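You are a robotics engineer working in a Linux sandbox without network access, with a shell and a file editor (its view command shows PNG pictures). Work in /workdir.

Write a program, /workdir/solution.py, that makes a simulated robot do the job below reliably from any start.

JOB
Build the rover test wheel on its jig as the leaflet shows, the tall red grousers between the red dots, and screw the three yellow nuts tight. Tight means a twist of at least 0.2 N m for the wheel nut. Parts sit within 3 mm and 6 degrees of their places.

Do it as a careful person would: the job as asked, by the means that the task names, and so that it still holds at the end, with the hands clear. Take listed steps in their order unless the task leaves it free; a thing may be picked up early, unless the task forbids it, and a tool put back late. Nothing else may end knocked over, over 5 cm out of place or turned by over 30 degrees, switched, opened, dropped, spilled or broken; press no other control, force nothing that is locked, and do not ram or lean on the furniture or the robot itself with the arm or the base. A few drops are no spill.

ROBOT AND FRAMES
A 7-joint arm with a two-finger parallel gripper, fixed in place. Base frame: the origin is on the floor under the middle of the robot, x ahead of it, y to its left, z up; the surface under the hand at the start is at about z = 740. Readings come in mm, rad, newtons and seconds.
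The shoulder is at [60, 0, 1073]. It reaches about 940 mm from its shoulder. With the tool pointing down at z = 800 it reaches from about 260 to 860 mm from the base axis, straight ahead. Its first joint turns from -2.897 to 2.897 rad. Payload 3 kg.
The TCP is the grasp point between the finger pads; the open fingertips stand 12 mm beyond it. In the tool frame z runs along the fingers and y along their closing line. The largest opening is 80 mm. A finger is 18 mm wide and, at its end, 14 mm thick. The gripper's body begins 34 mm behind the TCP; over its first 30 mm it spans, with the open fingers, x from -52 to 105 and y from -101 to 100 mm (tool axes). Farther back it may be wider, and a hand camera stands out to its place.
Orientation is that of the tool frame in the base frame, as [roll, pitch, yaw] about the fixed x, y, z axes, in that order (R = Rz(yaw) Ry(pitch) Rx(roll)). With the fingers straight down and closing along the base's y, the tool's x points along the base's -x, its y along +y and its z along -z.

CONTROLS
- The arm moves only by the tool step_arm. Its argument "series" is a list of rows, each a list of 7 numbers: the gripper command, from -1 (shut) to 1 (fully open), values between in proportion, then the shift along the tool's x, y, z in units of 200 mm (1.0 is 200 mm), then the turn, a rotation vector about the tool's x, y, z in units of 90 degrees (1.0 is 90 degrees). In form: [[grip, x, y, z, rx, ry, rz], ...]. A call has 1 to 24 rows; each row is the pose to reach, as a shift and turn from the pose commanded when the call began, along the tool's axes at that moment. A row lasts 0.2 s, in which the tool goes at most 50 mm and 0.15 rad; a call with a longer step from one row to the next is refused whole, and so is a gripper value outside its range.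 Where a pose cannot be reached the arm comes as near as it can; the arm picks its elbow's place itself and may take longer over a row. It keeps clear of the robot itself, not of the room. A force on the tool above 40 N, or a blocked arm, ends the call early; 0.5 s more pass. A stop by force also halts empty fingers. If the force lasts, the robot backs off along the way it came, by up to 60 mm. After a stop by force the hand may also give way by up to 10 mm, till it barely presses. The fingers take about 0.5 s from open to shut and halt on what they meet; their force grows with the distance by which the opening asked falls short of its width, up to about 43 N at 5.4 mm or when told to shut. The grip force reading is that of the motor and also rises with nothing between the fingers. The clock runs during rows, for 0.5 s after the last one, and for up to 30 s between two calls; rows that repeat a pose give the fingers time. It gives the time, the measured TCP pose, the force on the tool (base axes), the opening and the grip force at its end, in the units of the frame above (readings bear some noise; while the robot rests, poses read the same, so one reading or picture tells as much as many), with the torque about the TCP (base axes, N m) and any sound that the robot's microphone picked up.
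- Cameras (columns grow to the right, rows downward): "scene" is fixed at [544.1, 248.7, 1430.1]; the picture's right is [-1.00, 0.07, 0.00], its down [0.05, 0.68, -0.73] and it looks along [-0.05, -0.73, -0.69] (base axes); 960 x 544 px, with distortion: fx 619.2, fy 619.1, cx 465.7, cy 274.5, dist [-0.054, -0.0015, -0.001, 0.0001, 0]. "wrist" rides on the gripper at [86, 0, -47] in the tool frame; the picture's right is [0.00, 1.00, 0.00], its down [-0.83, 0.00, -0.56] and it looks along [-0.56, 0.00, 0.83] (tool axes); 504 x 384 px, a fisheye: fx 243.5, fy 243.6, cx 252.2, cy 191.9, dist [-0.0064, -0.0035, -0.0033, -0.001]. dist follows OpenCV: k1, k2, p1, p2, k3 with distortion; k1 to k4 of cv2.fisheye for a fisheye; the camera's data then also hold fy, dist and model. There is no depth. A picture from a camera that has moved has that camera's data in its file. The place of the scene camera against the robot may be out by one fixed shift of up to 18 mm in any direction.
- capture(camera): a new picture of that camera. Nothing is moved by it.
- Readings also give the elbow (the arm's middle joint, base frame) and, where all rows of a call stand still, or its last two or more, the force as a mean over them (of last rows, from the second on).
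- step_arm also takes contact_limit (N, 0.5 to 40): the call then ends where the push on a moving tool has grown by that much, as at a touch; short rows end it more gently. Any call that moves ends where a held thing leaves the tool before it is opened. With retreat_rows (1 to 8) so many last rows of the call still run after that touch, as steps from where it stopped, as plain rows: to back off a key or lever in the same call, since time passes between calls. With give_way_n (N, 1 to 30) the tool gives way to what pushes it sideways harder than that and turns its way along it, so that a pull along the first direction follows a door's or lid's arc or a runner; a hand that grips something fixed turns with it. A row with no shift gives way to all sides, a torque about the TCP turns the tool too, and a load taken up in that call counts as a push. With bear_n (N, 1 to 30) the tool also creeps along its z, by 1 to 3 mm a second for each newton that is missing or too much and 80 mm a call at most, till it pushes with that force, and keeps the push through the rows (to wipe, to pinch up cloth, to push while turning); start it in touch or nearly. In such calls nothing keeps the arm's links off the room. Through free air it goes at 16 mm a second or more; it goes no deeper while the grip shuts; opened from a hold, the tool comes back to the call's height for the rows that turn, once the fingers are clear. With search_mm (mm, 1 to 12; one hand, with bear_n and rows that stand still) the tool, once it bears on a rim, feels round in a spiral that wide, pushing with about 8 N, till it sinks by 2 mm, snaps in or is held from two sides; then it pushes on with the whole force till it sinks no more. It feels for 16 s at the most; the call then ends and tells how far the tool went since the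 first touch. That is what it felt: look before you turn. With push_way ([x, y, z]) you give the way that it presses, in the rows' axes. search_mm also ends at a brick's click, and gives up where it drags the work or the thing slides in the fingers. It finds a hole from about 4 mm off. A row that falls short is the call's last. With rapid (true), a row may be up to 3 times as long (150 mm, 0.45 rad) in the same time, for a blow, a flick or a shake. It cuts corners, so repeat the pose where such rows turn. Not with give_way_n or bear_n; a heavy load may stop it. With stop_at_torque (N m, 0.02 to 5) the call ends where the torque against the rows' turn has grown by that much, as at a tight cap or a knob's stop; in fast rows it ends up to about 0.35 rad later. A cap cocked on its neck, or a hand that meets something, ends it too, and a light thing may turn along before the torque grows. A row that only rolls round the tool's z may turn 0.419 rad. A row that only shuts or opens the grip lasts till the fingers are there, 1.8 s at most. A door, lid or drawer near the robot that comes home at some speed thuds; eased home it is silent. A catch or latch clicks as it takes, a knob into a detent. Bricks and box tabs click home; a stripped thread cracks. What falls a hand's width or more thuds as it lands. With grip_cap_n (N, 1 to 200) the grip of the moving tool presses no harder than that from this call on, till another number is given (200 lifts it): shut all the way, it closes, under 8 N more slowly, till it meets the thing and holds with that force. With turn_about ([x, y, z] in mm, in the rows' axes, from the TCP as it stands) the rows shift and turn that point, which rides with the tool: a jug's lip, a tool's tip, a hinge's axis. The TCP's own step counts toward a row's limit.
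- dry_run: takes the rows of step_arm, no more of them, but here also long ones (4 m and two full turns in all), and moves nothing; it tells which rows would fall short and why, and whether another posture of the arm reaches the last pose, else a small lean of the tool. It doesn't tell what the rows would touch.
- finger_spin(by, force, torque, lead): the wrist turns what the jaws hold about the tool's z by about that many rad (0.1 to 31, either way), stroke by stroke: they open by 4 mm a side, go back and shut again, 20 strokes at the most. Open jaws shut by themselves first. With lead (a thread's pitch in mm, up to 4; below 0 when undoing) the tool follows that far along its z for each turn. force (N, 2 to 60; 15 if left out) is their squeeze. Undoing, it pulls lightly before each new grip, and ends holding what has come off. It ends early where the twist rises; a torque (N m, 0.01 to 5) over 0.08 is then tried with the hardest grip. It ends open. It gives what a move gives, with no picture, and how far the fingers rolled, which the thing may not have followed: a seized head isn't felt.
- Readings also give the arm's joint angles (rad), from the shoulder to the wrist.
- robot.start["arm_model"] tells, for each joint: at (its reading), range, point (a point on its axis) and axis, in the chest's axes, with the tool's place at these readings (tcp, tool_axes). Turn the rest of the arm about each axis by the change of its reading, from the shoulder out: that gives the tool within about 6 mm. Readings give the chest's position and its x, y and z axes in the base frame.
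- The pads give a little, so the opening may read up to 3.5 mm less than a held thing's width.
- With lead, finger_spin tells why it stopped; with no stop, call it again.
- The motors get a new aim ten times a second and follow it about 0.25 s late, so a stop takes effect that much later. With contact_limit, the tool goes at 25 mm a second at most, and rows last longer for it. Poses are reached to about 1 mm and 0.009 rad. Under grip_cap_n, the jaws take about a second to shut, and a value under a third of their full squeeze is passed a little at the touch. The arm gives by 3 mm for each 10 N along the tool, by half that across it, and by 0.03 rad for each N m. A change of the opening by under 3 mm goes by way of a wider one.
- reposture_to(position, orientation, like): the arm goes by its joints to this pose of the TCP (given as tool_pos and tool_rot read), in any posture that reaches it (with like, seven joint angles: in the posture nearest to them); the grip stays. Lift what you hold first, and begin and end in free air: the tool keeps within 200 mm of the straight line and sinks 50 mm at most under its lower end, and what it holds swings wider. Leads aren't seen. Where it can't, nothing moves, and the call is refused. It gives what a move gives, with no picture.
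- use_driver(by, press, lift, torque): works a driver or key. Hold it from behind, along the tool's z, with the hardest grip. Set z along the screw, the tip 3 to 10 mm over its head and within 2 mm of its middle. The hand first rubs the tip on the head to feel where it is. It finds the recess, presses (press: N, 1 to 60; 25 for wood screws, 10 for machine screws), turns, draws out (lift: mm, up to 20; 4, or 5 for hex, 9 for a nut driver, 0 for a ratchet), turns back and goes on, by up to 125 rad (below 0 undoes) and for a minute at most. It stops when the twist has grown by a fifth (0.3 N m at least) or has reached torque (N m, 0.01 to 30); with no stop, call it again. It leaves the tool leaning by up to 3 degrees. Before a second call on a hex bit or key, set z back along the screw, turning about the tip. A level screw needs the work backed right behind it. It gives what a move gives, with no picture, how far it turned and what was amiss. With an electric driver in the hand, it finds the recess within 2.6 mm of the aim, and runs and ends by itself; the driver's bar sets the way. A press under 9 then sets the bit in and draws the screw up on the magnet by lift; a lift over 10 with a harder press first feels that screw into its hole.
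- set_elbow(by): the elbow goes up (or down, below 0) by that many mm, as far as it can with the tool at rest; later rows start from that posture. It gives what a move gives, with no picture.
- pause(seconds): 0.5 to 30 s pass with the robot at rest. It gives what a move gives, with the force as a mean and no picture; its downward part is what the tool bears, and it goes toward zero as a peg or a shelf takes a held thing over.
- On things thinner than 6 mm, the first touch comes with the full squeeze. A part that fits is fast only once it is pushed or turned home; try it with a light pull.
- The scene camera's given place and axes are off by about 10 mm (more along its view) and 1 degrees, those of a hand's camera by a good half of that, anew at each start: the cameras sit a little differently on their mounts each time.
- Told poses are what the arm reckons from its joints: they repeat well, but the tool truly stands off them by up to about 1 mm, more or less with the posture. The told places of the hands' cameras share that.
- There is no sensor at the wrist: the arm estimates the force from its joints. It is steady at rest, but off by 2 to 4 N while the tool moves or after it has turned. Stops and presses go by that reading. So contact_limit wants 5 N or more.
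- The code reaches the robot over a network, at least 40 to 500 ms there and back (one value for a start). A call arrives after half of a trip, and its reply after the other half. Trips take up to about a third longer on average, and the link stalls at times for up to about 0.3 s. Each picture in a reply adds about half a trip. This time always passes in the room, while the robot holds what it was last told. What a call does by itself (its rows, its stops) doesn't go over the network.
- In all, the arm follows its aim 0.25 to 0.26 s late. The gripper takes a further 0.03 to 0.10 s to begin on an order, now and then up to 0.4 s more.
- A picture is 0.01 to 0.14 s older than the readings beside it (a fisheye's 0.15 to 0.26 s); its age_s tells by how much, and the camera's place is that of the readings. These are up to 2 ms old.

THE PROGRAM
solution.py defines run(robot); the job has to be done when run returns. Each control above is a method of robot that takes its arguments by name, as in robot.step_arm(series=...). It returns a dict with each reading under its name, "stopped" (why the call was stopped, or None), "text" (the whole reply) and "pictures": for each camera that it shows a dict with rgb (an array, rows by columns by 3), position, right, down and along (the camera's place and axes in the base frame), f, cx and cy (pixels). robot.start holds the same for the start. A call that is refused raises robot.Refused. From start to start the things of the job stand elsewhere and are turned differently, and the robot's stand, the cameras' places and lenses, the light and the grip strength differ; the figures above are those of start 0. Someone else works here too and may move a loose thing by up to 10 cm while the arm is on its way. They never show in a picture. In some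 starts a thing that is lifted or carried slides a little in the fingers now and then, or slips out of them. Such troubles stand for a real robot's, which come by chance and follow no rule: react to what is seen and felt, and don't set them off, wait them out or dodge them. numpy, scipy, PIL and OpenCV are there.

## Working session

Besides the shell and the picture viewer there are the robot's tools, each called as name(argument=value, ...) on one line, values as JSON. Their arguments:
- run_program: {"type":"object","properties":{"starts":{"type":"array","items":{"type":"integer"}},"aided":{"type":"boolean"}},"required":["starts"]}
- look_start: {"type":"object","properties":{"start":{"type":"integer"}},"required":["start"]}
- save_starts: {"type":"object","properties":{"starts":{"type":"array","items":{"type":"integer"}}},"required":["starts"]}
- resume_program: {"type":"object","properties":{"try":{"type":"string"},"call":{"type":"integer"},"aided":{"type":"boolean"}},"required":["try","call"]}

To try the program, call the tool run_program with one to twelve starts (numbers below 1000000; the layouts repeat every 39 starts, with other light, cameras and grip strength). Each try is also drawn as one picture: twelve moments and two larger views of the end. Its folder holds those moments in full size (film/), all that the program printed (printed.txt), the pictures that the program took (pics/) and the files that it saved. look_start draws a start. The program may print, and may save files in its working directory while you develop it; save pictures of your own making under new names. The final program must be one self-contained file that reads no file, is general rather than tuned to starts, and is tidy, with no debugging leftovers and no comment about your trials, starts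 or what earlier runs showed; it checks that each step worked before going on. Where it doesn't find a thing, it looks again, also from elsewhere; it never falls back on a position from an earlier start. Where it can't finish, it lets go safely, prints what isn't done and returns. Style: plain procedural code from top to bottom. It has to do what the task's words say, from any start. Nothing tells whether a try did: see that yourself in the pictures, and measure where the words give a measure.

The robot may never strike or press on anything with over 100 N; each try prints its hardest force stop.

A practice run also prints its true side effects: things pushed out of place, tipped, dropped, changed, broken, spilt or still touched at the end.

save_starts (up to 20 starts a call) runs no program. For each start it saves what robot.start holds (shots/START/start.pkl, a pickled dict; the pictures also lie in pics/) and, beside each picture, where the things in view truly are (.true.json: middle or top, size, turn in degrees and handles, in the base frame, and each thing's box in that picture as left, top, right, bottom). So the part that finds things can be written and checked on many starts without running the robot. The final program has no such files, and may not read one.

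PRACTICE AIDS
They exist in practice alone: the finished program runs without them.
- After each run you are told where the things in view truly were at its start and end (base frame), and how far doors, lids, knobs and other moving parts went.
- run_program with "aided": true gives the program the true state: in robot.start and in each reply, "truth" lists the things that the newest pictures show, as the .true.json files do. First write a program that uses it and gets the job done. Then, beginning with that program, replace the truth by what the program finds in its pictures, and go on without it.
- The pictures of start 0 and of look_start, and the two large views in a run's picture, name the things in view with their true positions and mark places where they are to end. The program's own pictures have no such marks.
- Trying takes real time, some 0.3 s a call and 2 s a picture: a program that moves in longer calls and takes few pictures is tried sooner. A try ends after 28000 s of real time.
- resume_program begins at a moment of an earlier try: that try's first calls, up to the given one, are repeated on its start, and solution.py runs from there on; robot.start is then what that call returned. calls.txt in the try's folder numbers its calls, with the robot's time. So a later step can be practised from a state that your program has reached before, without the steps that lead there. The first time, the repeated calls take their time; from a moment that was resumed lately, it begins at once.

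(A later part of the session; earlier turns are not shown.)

```bash
cd /workdir && ls && ls src dev runs && cat src/10_head.py src/20_models.py
```

```text
dev
lay.py
lay2.py
pics
runs
shots
solution.py
src
start0
v
dev:
base0.py
base1.py
cam0.py
lib.py
mont.py
t1.py
t2.py
t3.py
t4.py
t5.py
t6.py
t7.py
t8.py

runs:
003_start10
004_start10
005_start10
006_start10
007_start10
008_start10
009_start10

src:
10_head.py
20_models.py
30_vision.py
"""Builds the rover test wheel on its jig.

Order of the leaflet: hub flange, slotted rim, three tall grousers, six low
grousers, keeper disc, three nuts.  Every thing is found by fitting a model of
its edges to the pictures of the hand camera, which is calibrated first.
Lengths are mm, angles degrees unless they are joint angles or rotation
vectors, and a pose is a 4 x 4 matrix in the base frame.
"""
import itertools

import cv2
import numpy as np
from numpy.linalg import inv, norm
from scipy.ndimage import gaussian_filter1d
from scipy.optimize import least_squares
from scipy.spatial.transform import Rotation

TABLE = 740.0
SHOULDER = np.array([60.0, 0.0, 1073.0])
STUD_RADIUS = 32.0          # of the circle that the three studs stand on
STUD_TOP = 105.0            # heights over the foot of the jig
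FLANGE_SEAT = 30.0
RIM_SEAT = 38.0
KEEPER_SEAT = 88.0
NUT_SEAT = 92.0
THREAD_START = 98.0         # the foot of a nut that rests on the thread
PITCH = 1.0
SLOT_BACK = 48.5            # from the rim's axis to the back of a grouser
SLOT_FLOOR = 5.0
LENGTH = {"tall": 37.5, "low": 25.5}
NAMES = {"flange": "hub flange", "rim": "slotted rim", "tall": "tall grouser",
         "low": "low grouser", "keeper": "keeper disc", "nut": "wheel nut"}

state = {}


# ---------------------------------------------------------------- poses

def frame(x=0.0, y=0.0, z=0.0, yaw=0.0, pitch=0.0, roll=0.0):
    pose = np.eye(4)
    pose[:3, :3] = Rotation.from_euler("xyz", [roll, pitch, yaw], degrees=True).as_matrix()
    pose[:3, 3] = x, y, z
    return pose


def step_pose(step):
    """Pose (or poses) of a shift and a rotation vector."""
    step = np.asarray(step, float)
    pose = np.tile(np.eye(4), step.shape[:-1] + (1, 1))
    pose[..., :3, :3] = Rotation.from_rotvec(step[..., 3:]).as_matrix()
    pose[..., :3, 3] = step[..., :3]
    return pose


def step_between(a, b):
    """Shift and rotation vector from pose a to pose b, in the axes of a."""
    change = inv(a) @ b
    return np.r_[change[:3, 3], Rotation.from_matrix(change[:3, :3]).as_rotvec()]


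def apply(pose, points):
    return points @ np.swapaxes(pose[..., :3, :3], -1, -2) + pose[..., None, :3, 3]


def shifted(pose, x=0.0, y=0.0, z=0.0):
    pose = pose.copy()
    pose[:3, 3] += x, y, z
    return pose


def unit(vectors):
    return vectors / (norm(vectors, axis=-1, keepdims=True) + 1e-9)


def heading(angle):
    return np.array([np.cos(np.radians(angle)), np.sin(np.radians(angle)), 0.0])


def angle_of(vector):
    return np.degrees(np.arctan2(vector[1], vector[0]))


def wrap(angle, period=360.0):
    return (angle + period / 2) % period - period / 2


def tilt_of(pose):
    return np.degrees(np.arccos(np.clip(pose[2, 2], -1, 1)))


def spread(x, y, z, about_x, about_y, about_z):
    return np.r_[x, y, z, np.radians([about_x, about_y, about_z])]


# ---------------------------------------------------------------- models
# A solid is ("box", x0, x1, y0, y1, z0, z1) or ("tube", x, y, inner, outer, z0, z1).
# An edge sample is a row of point, tangent, the normals of its two faces and,
# for the outline of a cylinder, the signed radius.

def line_edge(a, b, normal, other_normal, gap):
    a, b = np.array(a, float), np.array(b, float)
    count = max(1, int(norm(b - a) / gap))
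    return [np.r_[a + (b - a) * (k + 0.5) / count, unit(b - a), normal, other_normal, 0]
            for k in range(count)]


def circle_edge(x, y, z, radius, up, outward, gap):
    count = max(8, int(2 * np.pi * radius / gap))
    return [np.r_[[x, y, z] + radius * heading(a), heading(a + 90), 0, 0, up, outward * heading(a), 0]
            for a in np.arange(count) * 360 / count]


def solid_edges(solid, gap):
    rows = []
    if solid[0] == "tube":
        _, x, y, inner, outer, low, high = solid
        rows += circle_edge(x, y, high, outer, 1, 1, gap) + circle_edge(x, y, low, outer, -1, 1, gap)
        if inner:
            rows += circle_edge(x, y, high, inner, 1, 0, gap) + circle_edge(x, y, low, inner, -1, 0, gap)
        for z in np.arange(low + gap, high - gap / 2, gap):
            rows += [np.r_[x, y, z, 0, 0, 1, np.zeros(6), side * outer] for side in (-1, 1)]
        return rows
    limits, axes = np.reshape(solid[1:], (3, 2)).astype(float), np.eye(3)
    for along, i, j in itertools.product(range(3), (0, 1), (0, 1)):
        u, v = (along + 1) % 3, (along + 2) % 3
        corner = axes[u] * limits[u, i] + axes[v] * limits[v, j]
        a, b = (corner + axes[along] * end for end in limits[along])
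        rows += line_edge(a, b, axes[u] * (2 * i - 1), axes[v] * (2 * j - 1), gap)
    return rows


def distance_to(solids, points):
    """Distance of points from the solids, negative inside."""
    nearest = np.full(points.shape[:-1], np.inf)
    x, y, z = points[..., 0], points[..., 1], points[..., 2]
    for shape, a, b, c, d, low, high in solids:
        gaps = [np.maximum(low - z, z - high)]
        if shape == "box":
            gaps += [np.maximum(a - x, x - b), np.maximum(c - y, y - d)]
        else:
            radius = np.hypot(x - a, y - b)
            gaps.append(np.maximum(c - radius, radius - d) if c else radius - d)
        outside = np.sqrt(sum(np.maximum(gap, 0) ** 2 for gap in gaps))
        nearest = np.minimum(nearest, outside + np.minimum(np.maximum.reduce(gaps), 0))
    return nearest


def make_model(solids, gap, colour, turn, marks=(), rests=None):
    """turn is the smallest turn about z that maps the thing onto itself (0: any);
    rests are the poses in which it can lie on a surface, the upright one first."""
    edges = np.array([row for solid in solids for row in solid_edges(solid, gap)])
    for normal, other in ((6, 9), (9, 6)):
        beyond = edges[:, :3] + 0.2 * edges[:, normal:normal + 3] - 0.2 * edges[:, other:other + 3]
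        above = beyond + 0.4 * edges[:, other:other + 3]
        flush = (distance_to(solids, beyond) < 0) & (distance_to(solids, above) > 0)
        edges = edges[~flush]
    hull = edges[edges[:, 12] == 0, :3]
    low, high = hull.min(0), hull.max(0)
    random = np.random.default_rng(0)
    body = random.uniform(low, high, (4000, 3))
    edges = random.permutation(np.vstack([edges, *marks]))
    return dict(solids=solids, edges=edges, hull=hull, body=body[distance_to(solids, body) < -0.4][:50],
                middle=(low + high) / 2, size=norm(high - low) / 2, colour=colour, turn=turn,
                rests=rests or [np.eye(4)])


def hole_marks(z):
    return [circle_edge(*(STUD_RADIUS * heading(a))[:2], z, 3.35, 1, 0, 1.2) for a in (0, 120, 240)]


def rim_marks():
    up = [0, 0, 1]
    outline = [(60, 1.8), (53.7, 1.8), (53.7, 5.35), (48.1, 5.35)]
    outline += [(r, -side) for r, side in reversed(outline)]
    marks = hole_marks(4.7)
    for a in range(0, 360, 40):
        corners = apply(frame(yaw=a), np.array([(r, side, 50.0) for r, side in outline]))
        marks += [line_edge(p, q, up, up, 2.5) for p, q in zip(corners, corners[1:])]
    for a, side in itertools.product((0, 120, 240), (-12.5, 12.5)):
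        marks.append(circle_edge(*(52 * heading(a + side))[:2], 50.1, 3.1, 1, 0, 1.5))
    return marks


def leaflet_marks():
    front = [-1, 0, 0]
    return ([line_edge((0, y, 8), (0, y, 269), front, front, 14) for y in (-67, 67)]
            + [line_edge((0, -200, z), (0, 200, z), front, front, 14) for z in (94.5, 182.5, 269)])


def grouser_model(kind, colour):
    length = LENGTH[kind]
    droop = np.degrees(np.arctan2(3.3, length - 4.7))
    on_side = frame(z=4.8 + 4.7 * np.sin(np.radians(droop)), pitch=droop, roll=90)
    return make_model([("box", 0, 4.7, -4.8, 4.8, 0, 45), ("box", 4.7, length, -1.5, 1.5, 0, 45)],
                      1.5, colour, 360, rests=[np.eye(4), on_side, frame(pitch=-90)])


MODELS = {
    "jig": make_model(
        [("box", -65, 65, -65, 65, 0, 6), ("tube", 0, 0, 0, 41.3, 6, 29.3)]
        + [("tube", *(STUD_RADIUS * heading(a))[:2], 0, 2.9, 29.3, STUD_TOP) for a in (0, 120, 240)]
        + [("tube", x, y, 0, 4, 6, 9) for x in (-55, 55) for y in (-55, 55)], 4, None, 360),
    "board": make_model([("box", -140, 140, -80, 80, 0, 6)], 7, "grey", 180),
    "leaflet": make_model([("box", 0, 3, -210, 210, 0, 300)], 14, None, 360, leaflet_marks(),
                          [frame(z=5, pitch=30)]),
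    "flange": make_model([("tube", 0, 0, 0, 41, 0, 8), ("tube", 0, 0, 0, 13.8, 8, 22.5)],
                         4, "blue", 120, hole_marks(8)),
    "rim": make_model([("tube", 0, 0, 43.3, 60.1, 0, 50), ("tube", 0, 0, 14.4, 43.3, 0, 4.7)],
                      5, None, 120, rim_marks()),
    "keeper": make_model([("tube", 0, 0, 0, 57.9, 0, 4.2), ("tube", 0, 0, 0, 12.4, 4.2, 16.5)],
                         4, "green", 120, hole_marks(4.2)),
    "tall": grouser_model("tall", "red"),
    "low": grouser_model("low", "black"),
    "nut": make_model([("tube", 0, 0, 3.1, 7, 0, 14), ("tube", 0, 0, 3.1, 12.8, 14, 26)], 2, "yellow", 0,
                      rests=[np.eye(4), frame(z=12.8, pitch=90), frame(z=26, pitch=180)]),
}
CLIPS = [frame(x, y, 6) for x in (-46, 21, 88) for y in (-52, 0, 52)]
CAMERA = frame(85.7, 0, -46.6, pitch=-34.23) @ frame(yaw=90)


def hand_solids(opening):
    """The hand in the tool frame: finger tips, finger roots, body, and the boxes on its two sides."""
    half = opening / 2
    solids = []
    for inner, outer, width, back, front in ((0, 14, 9, -6, 11.5), (6, 19, 10, -14, -6), (8, 25, 10.5, -34, -14)):
        solids += [("box", -width, width, half + inner, half + outer, back, front),
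                   ("box", -width, width, -half - outer, -half - inner, back, front)]
    return solids + [("box", -22, 22, -102, 102, -105, -34), ("box", -52, 33, -32, 32, -105, -34),
                     ("box", 70, 106, -16, 16, -80, -34)]


def middle_of(kind, pose):
    return pose[..., :3, :3] @ MODELS[kind]["middle"] + pose[..., :3, 3]


def twins(kind, pose):
    """All the poses in which the thing looks and fits the same."""
    if kind in LENGTH:
        return [pose, pose @ frame(z=45, roll=180)]
    return [pose @ frame(yaw=a) for a in range(0, 360, MODELS[kind]["turn"] or 15)]


def misfit(kind, pose, wanted):
    """Distance and angle between two poses of a thing."""
    distance = norm(middle_of(kind, pose) - middle_of(kind, wanted))
    if kind == "nut":
        return distance, tilt_of(inv(wanted) @ pose)
    return distance, min(np.degrees(norm(step_between(wanted, twin)[3:])) for twin in twins(kind, pose))
```

```bash
cd /workdir && cat src/30_vision.py dev/lib.py dev/mont.py dev/t8.py dev/base1.py
```

```text
# ---------------------------------------------------------------- pictures

def project(view, points):
    local = (points - view["camera"][:3, 3]) @ view["camera"][:3, :3]
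    radius = np.hypot(local[..., 0], local[..., 1]) + 1e-9
    k = view["dist"]
    if view["fisheye"]:
        a = np.minimum(np.arctan2(radius, local[..., 2]), 1.5)
        a2 = a * a
        reach = a * (1 + a2 * (k[0] + a2 * (k[1] + a2 * (k[2] + a2 * k[3]))))
    else:
        a = np.minimum(radius / np.maximum(local[..., 2], 1e-3), 1.5)
        reach = a * (1 + a * a * (k[0] + a * a * k[1]))
    return local[..., :2] * (reach / radius)[..., None] * view["f"] + view["c"]


def pixels_at(image, places):
    column = np.clip(places[..., 0] + 0.5, 0, image.shape[1] - 1).astype(int)
    row = np.clip(places[..., 1] + 0.5, 0, image.shape[0] - 1).astype(int)
    return image[row, column]


def edge_field(image, blur, floor):
    """Per pixel, the direction of the gradient as a doubled angle, of length near 1 on clear edges."""
    smooth = cv2.GaussianBlur(image, (0, 0), blur)
    gx, gy = (cv2.Sobel(smooth, cv2.CV_32F, *order) / 8 for order in ((1, 0), (0, 1)))
    xx, yy, xy = (gx * gx).sum(2), (gy * gy).sum(2), (gx * gy).sum(2)
    floor = floor * (0.5 + smooth.mean(2) / 100)
    return np.dstack([xx - yy, 2 * xy]) / (xx + yy + floor ** 2)[..., None]


def colour_map(view, colour):
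    """Per pixel, from 0 to 1, how well it has the colour."""
    if colour not in view:
        image = cv2.GaussianBlur(view["image"], (0, 0), 0.8) / view["white"]
        hue, saturation, value = cv2.split(cv2.cvtColor(image + 0.03, cv2.COLOR_RGB2HSV))
        if colour == "grey":
            fit = np.clip((0.8 - value) / 0.2, 0, 1)
        elif colour == "black":
            around = cv2.morphologyEx(value, cv2.MORPH_CLOSE, np.ones((91, 91), np.uint8))
            fit = np.clip((0.85 - value / around) / 0.35, 0, 1) * np.clip((0.5 - saturation) / 0.15, 0, 1)
        else:
            middle, width = {"red": (0, 20), "yellow": (47, 20), "green": (130, 40), "blue": (218, 35)}[colour]
            fit = np.clip((width - abs(wrap(hue - middle))) / 8, 0, 1) * np.clip((saturation - 0.2) / 0.15, 0, 1)
        view[colour] = fit.astype(np.float32)
    return view[colour]


def told_camera(picture):
    pose = frame(*picture["position"])
    axes = np.column_stack([picture["right"], picture["down"], picture["along"]])
    pose[:3, :3] = Rotation.from_matrix(axes).as_matrix()
    return pose


def mount_view(view):
    """Places a view of the hand camera by the present calibration, and masks the hand in it."""
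    view["tool"] = shifted(view["told"], *-state["camera_shift"]) @ inv(CAMERA)
    view["camera"] = view["tool"] @ CAMERA @ step_pose(state["mount"])
    rows, columns = np.indices(view["free"].shape)
    hand = (np.hypot(columns - view["c"][0], rows - view["c"][1]) > 1.01 * view["f"][0]).astype(np.uint8)
    for solid in hand_solids(view["opening"])[:7]:
        outline = apply(view["tool"], np.array(solid_edges(solid, 4))[:, :3])
        hull = cv2.convexHull(project(view, outline).astype(np.int32))
        if solid[4] - solid[3] < 100:
            cv2.fillConvexPoly(hand, hull, 1)
    front = project(view, apply(view["tool"], np.array([(22.0, y, -34) for y in range(-102, 103, 12)])))
    cv2.fillPoly(hand, [np.vstack([front, [front[-1, 0], 999], [front[0, 0], 999]]).astype(np.int32)], 1)
    margin = 7 if state["mount"].any() else 41
    view["free"][3:-3, 3:-3] = 1 - cv2.dilate(hand, np.ones((margin, margin), np.uint8))[3:-3, 3:-3]


def make_view(picture, opening):
    image = picture["rgb"].astype(np.float32)
    pale = image[(image.min(2) > 0.72 * image.max(2)) & (image.max(2) > 60)]
    white = np.median(pale, axis=0) if len(pale) > 500 else np.full(3, 120.0)
    view = dict(image=image, white=white.astype(np.float32), field=edge_field(image, 1.0, 2.5),
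                free=np.zeros(image.shape[:2], np.float32), told=told_camera(picture),
                camera=told_camera(picture), opening=opening, fisheye=picture["model"] == "fisheye",
                f=np.array([picture["f"], picture["fy"]]), c=np.array([picture["cx"], picture["cy"]]),
                dist=picture["dist"])
    view["free"][3:-3, 3:-3] = 1
    if view["fisheye"]:
        mount_view(view)
    return view


# ---------------------------------------------------------------- fitting models to pictures

def facing_edges(edges, eye):
    """Places of the edge samples for an eye (or eyes) in the model's frame, and which of them face it."""
    rays = eye[..., None, :] - edges[:, :3]
    facing = ((rays * edges[:, 6:9]).sum(-1) > 0) | ((rays * edges[:, 9:12]).sum(-1) > 0) | (edges[:, 12] != 0)
    sideways = unit(rays[..., [1, 0, 2]] * [-1, 1, 0])
    return edges[:, :3] + edges[:, 12:] * sideways, facing


def visible_edges(kind, pose, eye, others=()):
    """Points and tangents, in the model's frame, of the edges that nothing hides from the eye."""
    model = MODELS[kind]
    eye = apply(inv(pose), eye)[0]
    points, facing = facing_edges(model["edges"], eye)
    points, tangents = points[facing], model["edges"][facing, 3:6]
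    steps = np.r_[1.2:12:1.2, 12:100:2.5]
    rays = points[:, None] + unit(eye - points)[:, None] * steps[:, None]
    clear = distance_to(model["solids"], rays).min(1) > -0.25
    for other in others:
        shape = MODELS[other["kind"]]
        apart = norm(middle_of(other["kind"], other["pose"]) - middle_of(kind, pose))
        if apart < model["size"] + shape["size"] + 90:
            clear &= distance_to(shape["solids"], apply(inv(other["pose"]) @ pose, rays[:, 2:])).min(1) > -0.4
    return points[clear], tangents[clear]


def edge_normals(view, points, tangents):
    places = project(view, points)
    along = unit(project(view, points + 0.2 * tangents) - places)
    return places, along[..., ::-1] * [-1, 1]


def agreement(field, normals):
    nx, ny = normals[..., 0], normals[..., 1]
    return field[..., 0] * (nx * nx - ny * ny) + field[..., 1] * 2 * nx * ny


def colour_share(kind, poses, view):
    model = MODELS[kind]
    places = project(view, apply(poses, model["body"]))
    free = pixels_at(view["free"], places)
    return (pixels_at(colour_map(view, model["colour"]), places) * free).sum(-1) / (free.sum(-1) + 1)


def quick_score(kind, poses, views):
    """How well each of many poses fits the views; hidden edges are only roughly left out."""
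    edges = MODELS[kind]["edges"][:160]
    total = np.zeros(len(poses))
    for view in views:
        points, facing = facing_edges(edges, apply(inv(poses), view["camera"][None, :3, 3])[:, 0])
        places, normals = edge_normals(view, apply(poses, points), edges[:, 3:6] @ poses[:, :3, :3].swapaxes(1, 2))
        counted = facing * pixels_at(view["free"], places)
        total += (agreement(pixels_at(view["field"], places), normals) * counted).sum(1) / (counted.sum(1) + 15)
        if MODELS[kind]["colour"]:
            total += 0.5 * colour_share(kind, poses, view)
    return total / len(views)


def anneal(kind, pose, views, reach, pivot, count=300):
    """Random search about a pose, over steps of about reach in the pivot's frame."""
    random = np.random.default_rng(1)
    best = np.zeros((1, 6))
    for scale, number, keep in ((1, 3 * count, 30), (0.4, count, 20), (0.2, count, 10), (0.1, count, 5), (0.05, count, 1)):
        steps = best[random.integers(len(best), size=number)] + random.uniform(-1, 1, (number, 6)) * reach * scale
        steps = np.vstack([best, steps])
        scores = quick_score(kind, pivot @ step_pose(steps) @ inv(pivot) @ pose, views)
        best = steps[np.argsort(-scores)[:keep]]
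    return best[0]


def match_edges(view, pose, points, tangents, window):
    """Looks across each edge sample, window pixels either way, for the edge in the picture."""
    places, normals = edge_normals(view, apply(pose, points), tangents @ pose[:3, :3].T)
    inside = pixels_at(view["free"], places) > 0
    points, places, normals = points[inside], places[inside], normals[inside]
    if not len(points):
        return dict(view=view, points=points, places=places, normals=normals, weights=np.zeros(0))
    offsets = np.arange(-window - 1.5, window + 1.51, 0.25)
    line = (places[:, None] + offsets[:, None] * normals[:, None]).astype(np.float32)
    along = (normals[:, None, ::-1] * [-1, 1]).astype(np.float32)
    profile = sum(cv2.remap(view["image"], line + k * along, None, cv2.INTER_CUBIC,
                            borderMode=cv2.BORDER_REPLICATE) for k in (-1, 0, 1)) / 3
    slope = norm(gaussian_filter1d(profile, 2.2, axis=1, order=1), axis=2)[:, 5:-5] * 4
    offsets = offsets[6:-6]
    before, here, after = slope[:, :-2], slope[:, 1:-1], slope[:, 2:]
    peaks = np.sqrt(here) * (here >= before) * (here > after) * np.exp(-(offsets / window) ** 2)
    at = np.arange(len(points)), peaks.argmax(1)
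    fraction = (before[at] - after[at]) / (2 * (before[at] - 2 * here[at] + after[at]) - 1e-9)
    places = places + normals * (offsets[at[1]] + 0.25 * np.clip(fraction, -1, 1))[:, None]
    weights = np.clip(1.5 * agreement(pixels_at(view["field"], places), normals) - 0.3, 0, 1) * (peaks[at] > 0)
    return dict(view=view, points=points, places=places, normals=normals, weights=weights)


def edge_errors(match, poses):
    return ((project(match["view"], apply(poses, match["points"])) - match["places"]) * match["normals"]).sum(-1)


def fit(kind, pose, views, reach, others=(), pivot=None, search=True):
    """Best pose within about reach of the given one, and how well the pictures bear it out.

    reach is in the axes of pivot, by default the base's axes at the thing's middle."""
    if pivot is None:
        pivot = frame(*middle_of(kind, pose))
    local = inv(pivot) @ pose
    step = anneal(kind, pose, views, reach, pivot) if search else np.zeros(6)
    probes = np.diag(spread(0.05, 0.05, 0.05, 0.05, 0.05, 0.05))
    prior = np.diag(1 / (reach + 1e-6) ** 2)
    pose = pivot @ step_pose(step) @ local
    edges = [visible_edges(kind, pose, view["camera"][:3, 3], others) for view in views]
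    for window in (4, 3, 2, 1.5, 1.5):
        matches = [match_edges(view, pose, *seen, window) for view, seen in zip(views, edges)]
        weights = np.concatenate([match["weights"] for match in matches])
        for _ in range(3):
            poses = pivot @ step_pose(np.vstack([step, step + probes])) @ local
            errors = np.concatenate([edge_errors(match, poses) for match in matches], axis=1)
            slopes = (errors[1:] - errors[0]) / probes.diagonal()[:, None]
            trusted = slopes * weights / (1 + (errors[0] / (0.3 * window)) ** 2)
            step = step - np.linalg.solve(trusted @ slopes.T + prior, trusted @ errors[0] + prior @ step)
        pose = pivot @ step_pose(step) @ local
    edge_share = (weights * np.exp(-(errors[0] / 1.0) ** 2)).sum() / (len(weights) + 10)
    colour = np.mean([colour_share(kind, pose, view) for view in views]) if MODELS[kind]["colour"] else 1.0
    return dict(kind=kind, pose=pose, quality=edge_share * min(1.0, colour / 0.6), step=step, matches=matches)


def sweep(kind, rest, view, centre, radius, count):
    """The count likeliest places of a thing that lies in the pose rest, within radius of centre."""
    model = MODELS[kind]
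    cell = np.clip(model["size"] / 20, 1.5, 4)
    half, rim = int(radius / cell), int(model["size"] / cell) + 2
    ticks = np.arange(-half - rim, half + rim + 1) * cell
    ground = np.dstack([*np.meshgrid(ticks + centre[0], ticks + centre[1]), np.zeros((len(ticks),) * 2)])
    rest = shifted(rest, *-middle_of(kind, rest)[:2], TABLE)
    points, tangents = visible_edges(kind, rest, np.array([0, 0, TABLE + 1000.0]))
    points, tangents = apply(rest, points), tangents @ rest[:3, :3].T
    level = abs(tangents[:, 2]) < 0.5
    points, normals = points[level][:90], unit(tangents[level][:90, [1, 0, 2]] * [-1, 1, 0])
    body = apply(rest, model["body"][:25])
    heights = np.round(points[:, 2] / 4) * 4
    fields = {}
    for height in set(heights):
        places = project(view, ground + [0, 0, points[heights == height, 2].mean()]).astype(np.float32)
        field = edge_field(cv2.remap(view["image"], places, None, cv2.INTER_LINEAR), 0.9, 4.0)
        fields[height] = cv2.split(field * cv2.remap(view["free"], places, None, cv2.INTER_NEAREST)[..., None])
    if model["colour"]:
        places = project(view, ground + [0, 0, body[:, 2].mean()]).astype(np.float32)
        tint = cv2.remap(colour_map(view, model["colour"]) * view["free"], places, None, cv2.INTER_LINEAR)

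    def window(image, point):
        column, row = np.round(point[:2] / cell).astype(int) + rim
        return image[row:row + 2 * half + 1, column:column + 2 * half + 1]

    best = np.full((2 * half + 1,) * 2, -1, np.float32)
    best_yaw = np.zeros_like(best)
    turn = max(model["turn"], 1) if abs(rest[2, 2]) > 0.99 else 360
    for yaw in np.arange(0, turn, np.degrees(2 * cell / model["size"])):
        turned = frame(yaw=yaw)
        score = np.zeros_like(best)
        for point, (nx, ny, _), height in zip(apply(turned, points), apply(turned, normals), heights):
            for part, share in zip(fields[height], (nx * nx - ny * ny, 2 * nx * ny)):
                cv2.scaleAdd(window(part, point), share / len(points), score, score)
        for point in apply(turned, body) if model["colour"] else ():
            cv2.scaleAdd(window(tint, point), 0.6 / len(body), score, score)
        best_yaw[score > best] = yaw
        best = np.maximum(best, score)
    poses = []
    for _ in range(count):
        row, column = np.unravel_index(best.argmax(), best.shape)
        poses.append(frame(*ground[row + rim, column + rim], yaw=best_yaw[row, column]) @ rest)
        cv2.circle(best, (int(column), int(row)), int(min(20, 0.7 * model["size"]) / cell), -1, -1)
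    return poses


import glob,pickle,json,time,sys
for _f in sorted(glob.glob('/workdir/src/*.py')): exec(compile(open(_f).read(),_f,'exec'))
from mont import mont
np.set_printoptions(precision=2,suppress=True,linewidth=200)
state.update(camera_shift=np.zeros(3),mount=np.zeros(6))
def draw(view,things,scale=2,crop=None,gamma=0.7):
    im=(255*(view['image'][...,::-1]/255)**gamma).astype(np.uint8)
    im=cv2.resize(im,None,fx=scale,fy=scale,interpolation=cv2.INTER_CUBIC)
    for t in things:
        P,_=visible_edges(t['kind'],t['pose'],view['camera'][:3,3],[o for o in things if o is not t])
        for u in project(view,apply(t['pose'],P)):
            cv2.circle(im,tuple(((u+.5)*scale-.5).round().astype(int).tolist()),1 if scale>=2 else 0,(0,255,0) if pixels_at(view['free'],u) else (255,0,255),-1)
    if crop:
        c=project(view,middle_of(things[0]['kind'],things[0]['pose']))*scale
        im=cv2.getRectSubPix(im,(crop,crop),(float(c[0]),float(c[1])))
    return im
def desc(t):
    p=t['pose']; return '%s %s yaw %.1f tilt %.1f q %.2f'%(t['kind'],middle_of(t['kind'],p).round(2),angle_of(p[:,0]),tilt_of(p),t.get('quality',0))
import cv2,numpy as np,sys,glob
def mont(ims,cols,out,scale=1):
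    ims=[cv2.resize(i,None,fx=scale,fy=scale,interpolation=cv2.INTER_CUBIC if scale>1 else cv2.INTER_AREA) for i in ims]
    h=max(i.shape[0] for i in ims); w=max(i.shape[1] for i in ims)
    ims=[cv2.copyMakeBorder(i,0,h-i.shape[0],0,w-i.shape[1],cv2.BORDER_CONSTANT) for i in ims]
    while len(ims)%cols: ims.append(ims[0]*0)
    cv2.imwrite(out,np.vstack([np.hstack(ims[i:i+cols]) for i in range(0,len(ims),cols)]))
if __name__=='__main__':
    d=sys.argv[1]; fs=sorted(glob.glob(d+'/pics/*.png')); idx=eval(sys.argv[2])
    ims=[]
    for i in idx:
        im=cv2.imread(fs[i]); cv2.putText(im,str(i),(3,15),0,0.5,(0,255,255)); ims.append(im)
    mont(ims,int(sys.argv[3]),'/workdir/v/a.png',float(sys.argv[4]) if len(sys.argv)>4 else 1)
from lib import *
print({k:len(m['edges']) for k,m in MODELS.items()})
for i in range(39):
    s=pickle.load(open(f'../shots/{i}/start.pkl','rb')); t0=time.time()
    v=make_view(s['pictures']['scene'],80)
    c=v['camera']; ctr=c[:3,3]+c[:3,2]*(TABLE-c[2,3])/c[2,2]
    F=[fit('jig',p,[v],spread(6,6,10,1,1,4)) for p in sweep('jig',np.eye(4),v,ctr,500,3)]
    J=max(F,key=lambda f:f['quality'])
    K=max([fit('keeper',p,[v],spread(6,6,.1,.1,.1,4)) for p in sweep('keeper',np.eye(4),v,ctr,500,1)],key=lambda f:f['quality'])
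    T=json.load(open(f'../shots/{i}/pics/000_scene.true.json'))['things']
    k=[t for t in T if t['name']=='keeper disc'][0]; e=K['pose'][:2,3]-k['centre'][:2]
    j=fit('jig',frame(*J['pose'][:2,3],740,yaw=angle_of(J['pose'][:,0])),[v],spread(20,20,.01,.01,.01,4))['pose'][:2,3]-e
    g=[t for t in T if 'grouser' in t['name']]; M=inv(frame(*g[5]['centre'],yaw=g[0]['yaw']))
    print(i,[round(f['quality'],2) for f in F].__repr__().replace('np.float64',''),j.round(),'r',round(norm(j-[60,0])),'az',round(angle_of(j-[60,0])),'yaw',round(angle_of(J['pose'][:,0])),g[0]['yaw'],'inrack',apply(M,np.r_[j,0])[0,:2].round(),'e',e.round(),'ctr',(ctr[:2]-j).round(),'%.1fs'%(time.time()-t0))
import numpy as np, pickle, time, os, sys
from scipy.spatial.transform import Rotation as Ro
np.set_printoptions(precision=2,suppress=True,linewidth=200)
S={'g':1.0}
LOG=[]
a_=np.radians(34.233); MC=np.array([[0,1,0],[-np.cos(a_),0,-np.sin(a_)],[-np.sin(a_),0,np.cos(a_)]]).T
def pose(r): return np.array(r['tool_pos'],float),Ro.from_euler('xyz',r['tool_rot']).as_matrix()
def down(yaw,lean=0.0):
    return (Ro.from_euler('z',yaw,degrees=True)*Ro.from_euler('y',-lean,degrees=True)).as_matrix()@np.diag([-1.,1,-1])
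def show(r,tag=''):
    print(tag,'t',r['t'],'p',r['tool_pos'],'F',r['contact_force'],'T',r['torque'],'op',r['opening'],r['grasp_force'],(r['stopped'] or '')[:50],{k:v for k,v in r.items() if not k.startswith('stopped') and k not in('t','tool_pos','tool_rot','contact_force','torque','opening','grasp_force','stopped','text','pictures','truth','joint angles','elbow','chest position','chest axes','mean force',"joints allow a turn about the tool's z of")})
def goto(robot,p,R=None,op=None,step=45,turn=0.14,hold=0,quiet=False,**kw):
    p=np.array(p,float)
    if R is None: R=S['R']
    if op is not None: S['g']=op/40-1
    while True:
        p0,R0=S['p'],S['R']
        d=R0.T@(p-p0); w=Ro.from_matrix(R0.T@R).as_rotvec()
        n=max(1,int(np.ceil(max(np.linalg.norm(d)/step,np.linalg.norm(w)/turn))))
        m=min(n,24-hold)
        rows=[[S['g'],*(d*k/n/200),*(w*k/n/(np.pi/2))] for k in range(1,m+1)]
        rows+=[rows[-1]]*hold
        r=robot.step_arm(series=[[float(x) for x in q] for q in rows],**kw)
        S['p']=p0+R0@d*m/n; S['R']=R0@Ro.from_rotvec(w*m/n).as_matrix(); S['r']=r
        pm,Rm=pose(r)
        if not quiet: show(r)
        if r['stopped'] or np.linalg.norm(pm-S['p'])>3:
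            S['p'],S['R']=pm,Rm
            return r
        if m==n: return r
def snap(robot,tag,cam='wrist'):
    r=robot.capture(camera=cam)
    w=r['pictures'][cam]
    LOG.append(dict(tag=tag,pic=w,r=S['r'],truth=r.get('truth')))
    if cam=='wrist':
        R=Ro.from_matrix(np.column_stack([w['right'],w['down'],w['along']])).as_matrix()@MC.T
        p=w['position']-R@[85.7,0,-46.6]-[1,.2,1.45]
        print('snap',len(LOG)-1,tag,'p',p,'err',p-S['p'],Ro.from_matrix(R@S['R'].T).as_rotvec()*1000,'read',pose(S['r'])[0]-p)
        return p,R
```

```bash
cd /workdir && cat solution.py | head -80; python3 -c "
import pickle
s=pickle.load(open('shots/10/start.pkl','rb'))
for k,v in s.items():
    if k=='pictures':
        for c,p in v.items(): print(c,{a:(b if a!='rgb' else b.shape) for a,b in p.items()})
    else: print(k,v)
"; cat shots/10/pics/000_scene.true.json | head -c 3000
```

```text
import numpy as np, pickle, time, os, sys
from scipy.spatial.transform import Rotation as Ro
np.set_printoptions(precision=2,suppress=True,linewidth=200)
S={'g':1.0}
LOG=[]
a_=np.radians(34.233); MC=np.array([[0,1,0],[-np.cos(a_),0,-np.sin(a_)],[-np.sin(a_),0,np.cos(a_)]]).T
def pose(r): return np.array(r['tool_pos'],float),Ro.from_euler('xyz',r['tool_rot']).as_matrix()
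def down(yaw,lean=0.0):
    return (Ro.from_euler('z',yaw,degrees=True)*Ro.from_euler('y',-lean,degrees=True)).as_matrix()@np.diag([-1.,1,-1])
def show(r,tag=''):
    print(tag,'t',r['t'],'p',r['tool_pos'],'F',r['contact_force'],'T',r['torque'],'op',r['opening'],r['grasp_force'],(r['stopped'] or '')[:50],{k:v for k,v in r.items() if not k.startswith('stopped') and k not in('t','tool_pos','tool_rot','contact_force','torque','opening','grasp_force','stopped','text','pictures','truth','joint angles','elbow','chest position','chest axes','mean force',"joints allow a turn about the tool's z of")})
def goto(robot,p,R=None,op=None,step=45,turn=0.14,hold=0,quiet=False,**kw):
    p=np.array(p,float)
    if R is None: R=S['R']
    if op is not None: S['g']=op/40-1
    while True:
        p0,R0=S['p'],S['R']
        d=R0.T@(p-p0); w=Ro.from_matrix(R0.T@R).as_rotvec()
        n=max(1,int(np.ceil(max(np.linalg.norm(d)/step,np.linalg.norm(w)/turn))))
        m=min(n,24-hold)
        rows=[[S['g'],*(d*k/n/200),*(w*k/n/(np.pi/2))] for k in range(1,m+1)]
        rows+=[rows[-1]]*hold
        r=robot.step_arm(series=[[float(x) for x in q] for q in rows],**kw)
        S['p']=p0+R0@d*m/n; S['R']=R0@Ro.from_rotvec(w*m/n).as_matrix(); S['r']=r
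        pm,Rm=pose(r)
        if not quiet: show(r)
        if r['stopped'] or np.linalg.norm(pm-S['p'])>3:
            S['p'],S['R']=pm,Rm
            return r
        if m==n: return r
def snap(robot,tag,cam='wrist'):
    r=robot.capture(camera=cam)
    w=r['pictures'][cam]
    LOG.append(dict(tag=tag,pic=w,r=S['r'],truth=r.get('truth')))
    if cam=='wrist':
        R=Ro.from_matrix(np.column_stack([w['right'],w['down'],w['along']])).as_matrix()@MC.T
        p=w['position']-R@[85.7,0,-46.6]-[1,.2,1.45]
        print('snap',len(LOG)-1,tag,'p',p,'err',p-S['p'],Ro.from_matrix(R@S['R'].T).as_rotvec()*1000,'read',pose(S['r'])[0]-p)
        return p,R
U=lambda a: np.array([np.cos(np.radians(a)),np.sin(np.radians(a))])
J=np.array([-15.31,637.14])
def nut(robot):
    snap(robot,'a'); print([(t['centre'],t['yaw']) for t in LOG[-1]['truth'] if t['name']=='wheel nut' and t['centre'][2]>800],time.time()%10000)
def run(robot):
    S['p'],S['R']=pose(robot.start); S['g']=0
    G=J+32*U(90)
    goto(robot,[*G,858.5],down(200)); nut(robot)
    goto(robot,S['p'],op=0)
    def roll(n,d,**kw):
        r=robot.step_arm(series=[[S['g'],0,0,0,0,0,d*k/(np.pi/2)] for k in range(1,n+1)],**kw); S['r']=r; show(r,'roll'); print(r['tool_rot'],r['joint angles']); S['p'],S['R']=pose(r)
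    roll(12,0.4,stop_at_torque=0.25); nut(robot)
    goto(robot,S['p'],op=36); roll(7,-0.4)
    goto(robot,[*G,858.0],down(90))
    for tq in (0.25,0.35,0.5):
        r=robot.finger_spin(by=4.7,force=60,torque=tq,lead=1.0); show(r,'spin'); print(r['stopped']); S['p'],S['R']=pose(r);nut(robot)
    goto(robot,[*G,857.5],down(200)); goto(robot,S['p'],op=0)
    for tq in (0.2,0.3,0.4,0.6):
        roll(12,0.06,stop_at_torque=tq); nut(robot)
        goto(robot,S['p'],op=32,hold=3);goto(robot,S['p'],op=0)
    goto(robot,[*G,858.0],op=36)
    goto(robot,[*G,900.0])
    pickle.dump(LOG,open('log.pkl','wb'))
stopped None
text t: 0.0
tool_pos: [-114.3, 537.1, 1029.4]
tool_rot: [3.14, -0.003, -3.14]
contact_force: [0.0, 0.0, 0.0]
torque: [0.0, 0.0, 0.0]
opening: 79.9
grasp_force: 0.1
joint angles: [2.079, 0.093, -0.199, 2.066, 0.024, 0.983, 1.866]
elbow: [20.9, 104.1, 1379.9]
chest position: [0.0, 0.1, 1073.0]
chest axes: [[1.0, 0.0, 0.0], [0.0, 1.0, 0.0], [0.0, 0.0, 1.0]]
t 0.0
tool_pos [-114.3, 537.1, 1029.4]
tool_rot [3.14, -0.003, -3.14]
contact_force [0.0, 0.0, 0.0]
torque [0.0, 0.0, 0.0]
opening 79.9
grasp_force 0.1
joint angles [2.079, 0.093, -0.199, 2.066, 0.024, 0.983, 1.866]
elbow [20.9, 104.1, 1379.9]
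chest position [0.0, 0.1, 1073.0]
chest axes [[1.0, 0.0, 0.0], [0.0, 1.0, 0.0], [0.0, 0.0, 1.0]]
scene {'position': array([ 418.7,  358.4, 1549.1]), 'right': array([0.5289, 0.8487, 0.    ]), 'down': array([ 0.697 , -0.4344, -0.5706]), 'along': array([-0.4843,  0.3018, -0.8212]), 'f': 685.6, 'cx': 465.7, 'cy': 274.5, 'fy': 685.5, 'dist': array([-0.054 , -0.0015, -0.001 ,  0.0001,  0.    ]), 'model': 'radial', 'age_s': 0.069, 'rgb': (544, 960, 3)}
wrist {'position': array([-199.1,  536.8, 1077.4]), 'right': array([-5.0e-04,  1.0e+00,  1.9e-03]), 'down': array([ 8.288e-01, -6.000e-04,  5.596e-01]), 'along': array([ 0.5596,  0.0019, -0.8288]), 'f': 243.5, 'cx': 252.2, 'cy': 191.9, 'fy': 243.6, 'dist': array([-0.0064, -0.0035, -0.0033, -0.001 ]), 'model': 'fisheye', 'age_s': 0.233, 'rgb': (384, 504, 3)}
arm_model {'at': [2.07851, 0.0925, -0.19827, 2.06682, 0.02461, 0.98227, 1.86593], 'range': [[-2.86234, 2.86234], [-1.72788, 1.72788], [-2.86234, 2.86234], [0.10472, 3.03687], [-2.86234, 2.86234], [-0.57596, 3.12414], [-3.64774, 2.07694]], 'point': [[60.0, 0.0, 0.0], [60.0, 0.0, 0.0], [45.8, 25.5, 314.6], [20.8, 103.8, 307.2], [-88.2, 452.6, 163.2], [-88.2, 452.6, 163.2], [-114.2, 536.9, 56.4]], 'axis': [[0.0, 0.0, 1.0], [-0.8739, -0.4861, 0.0], [-0.0449, 0.0808, 0.9957], [-0.9521, -0.3052, -0.0182], [-0.2446, 0.796, -0.5537], [-0.9563, -0.2922, 0.0023], [-0.0028, 0.001, -1.0]], 'slides': [False, False, False, False, False, False, False], 'tcp': [-114.5, 537.0, -43.6], 'tool_axes': [[-1.0, -0.0015, 0.0028], [-0.0015, 1.0, 0.001], [-0.0028, 0.001, -1.0]]}
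{"time_s": 0.0, "things": [{"name": "hub flange", "centre": [30.0, 776.0, 752.0], "size": [81.0, 82.0, 24.0], "yaw": 12.0, "tilt": 0, "foot_top_z": [740.0, 764.0], "box": [547, 247, 606, 297]}, {"name": "slotted rim", "centre": [-21.0, 449.0, 765.0], "size": [120.0, 120.0, 50.0], "yaw": -38.0, "tilt": 0, "foot_top_z": [740.0, 790.0], "box": [301, 293, 399, 393]}, {"name": "tall grouser", "centre": [188.0, 627.0, 768.0], "size": [38.0, 10.0, 45.0], "yaw": 84.0, "tilt": 0, "foot_top_z": [746.0, 791.0], "box": [540, 388, 573, 419]}, {"name": "low grouser", "centre": [135.0, 626.0, 768.0], "size": [26.0, 10.0, 45.0], "yaw": 84.0, "tilt": 0, "foot_top_z": [746.0, 791.0], "box": [521, 357, 544, 384]}, {"name": "low grouser", "centre": [239.0, 616.0, 768.0], "size": [26.0, 10.0, 45.0], "yaw": 84.0, "tilt": 0, "foot_top_z": [746.0, 791.0], "box": [561, 428, 587, 456]}, {"name": "tall grouser", "centre": [246.0, 688.0, 768.0], "size": [38.0, 10.0, 45.0], "yaw": 84.0, "tilt": 0, "foot_top_z": [746.0, 791.0], "box": [608, 401, 643, 432]}, {"name": "low grouser", "centre": [142.0, 693.0, 768.0], "size": [26.0, 10.0, 45.0], "yaw": 84.0, "tilt": 0, "foot_top_z": [746.0, 791.0], "box": [566, 337, 590, 364]}, {"name": "low grouser", "centre": [194.0, 688.0, 768.0], "size": [26.0, 10.0, 45.0], "yaw": 84.0, "tilt": 0, "foot_top_z": [746.0, 791.0], "box": [587, 370, 613, 397]}, {"name": "tall grouser", "centre": [149.0, 765.0, 768.0], "size": [38.0, 10.0, 45.0], "yaw": 84.0, "tilt": 0, "foot_top_z": [746.0, 791.0], "box": [609, 313, 642, 345]}, {"name": "low grouser", "centre": [200.0, 754.0, 768.0], "size": [26.0, 10.0, 45.0], "yaw": 84.0, "tilt": 0, "foot_top_z": [746.0, 791.0], "box": [631, 349, 657, 376]}, {"name": "low grouser", "centre": [252.0, 749.0, 768.0], "size": [26.0, 10.0, 45.0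], "yaw": 84.0, "tilt": 0, "foot_top_z": [746.0, 791.0], "box": [654, 382, 682, 410]}, {"name": "keeper disc", "centre": [-164.0, 710.0, 748.0], "size": [114.0, 116.0, 17.0], "yaw": 0.0, "tilt": 0, "foot_top_z": [740.0, 757.0], "box": [428, 173, 504, 232]}, {"name": "wheel nut", "centre": [125.0, 556.0, 759.0], "size": [26.0, 26.0, 26.0], "yaw": 174.0, "tilt": 0, "foot_top_z": [746.0, 772.0], "box": [471, 380, 493, 403]}, {"name": "wheel nut", "centre": [184.0, 570.0, 759.0], "size": [26.0, 26.0, 26.0], "yaw": 31.0, "tilt": 0, "foot_top_z": [746.0, 772.0], "box": [506, 412, 528, 435]}, {"name": "wheel nut", "centre": [235.0, 545.0, 759.0], "size": [26.0, 26.0, 26.0], "yaw": 174.0, "tilt": 0, "foot_top_z": [746.0, 772.0], "box": [512, 457, 535, 481]}, {"name": "parts board", "centre": [191.0, 655.0, 748.0], "size": [160.0, 280.0, 16.0], "yaw": -6.0, "tilt": 0, "foot_top_z": [740.0, 756.0], "box": [448, 311, 703, 507]}]}
```

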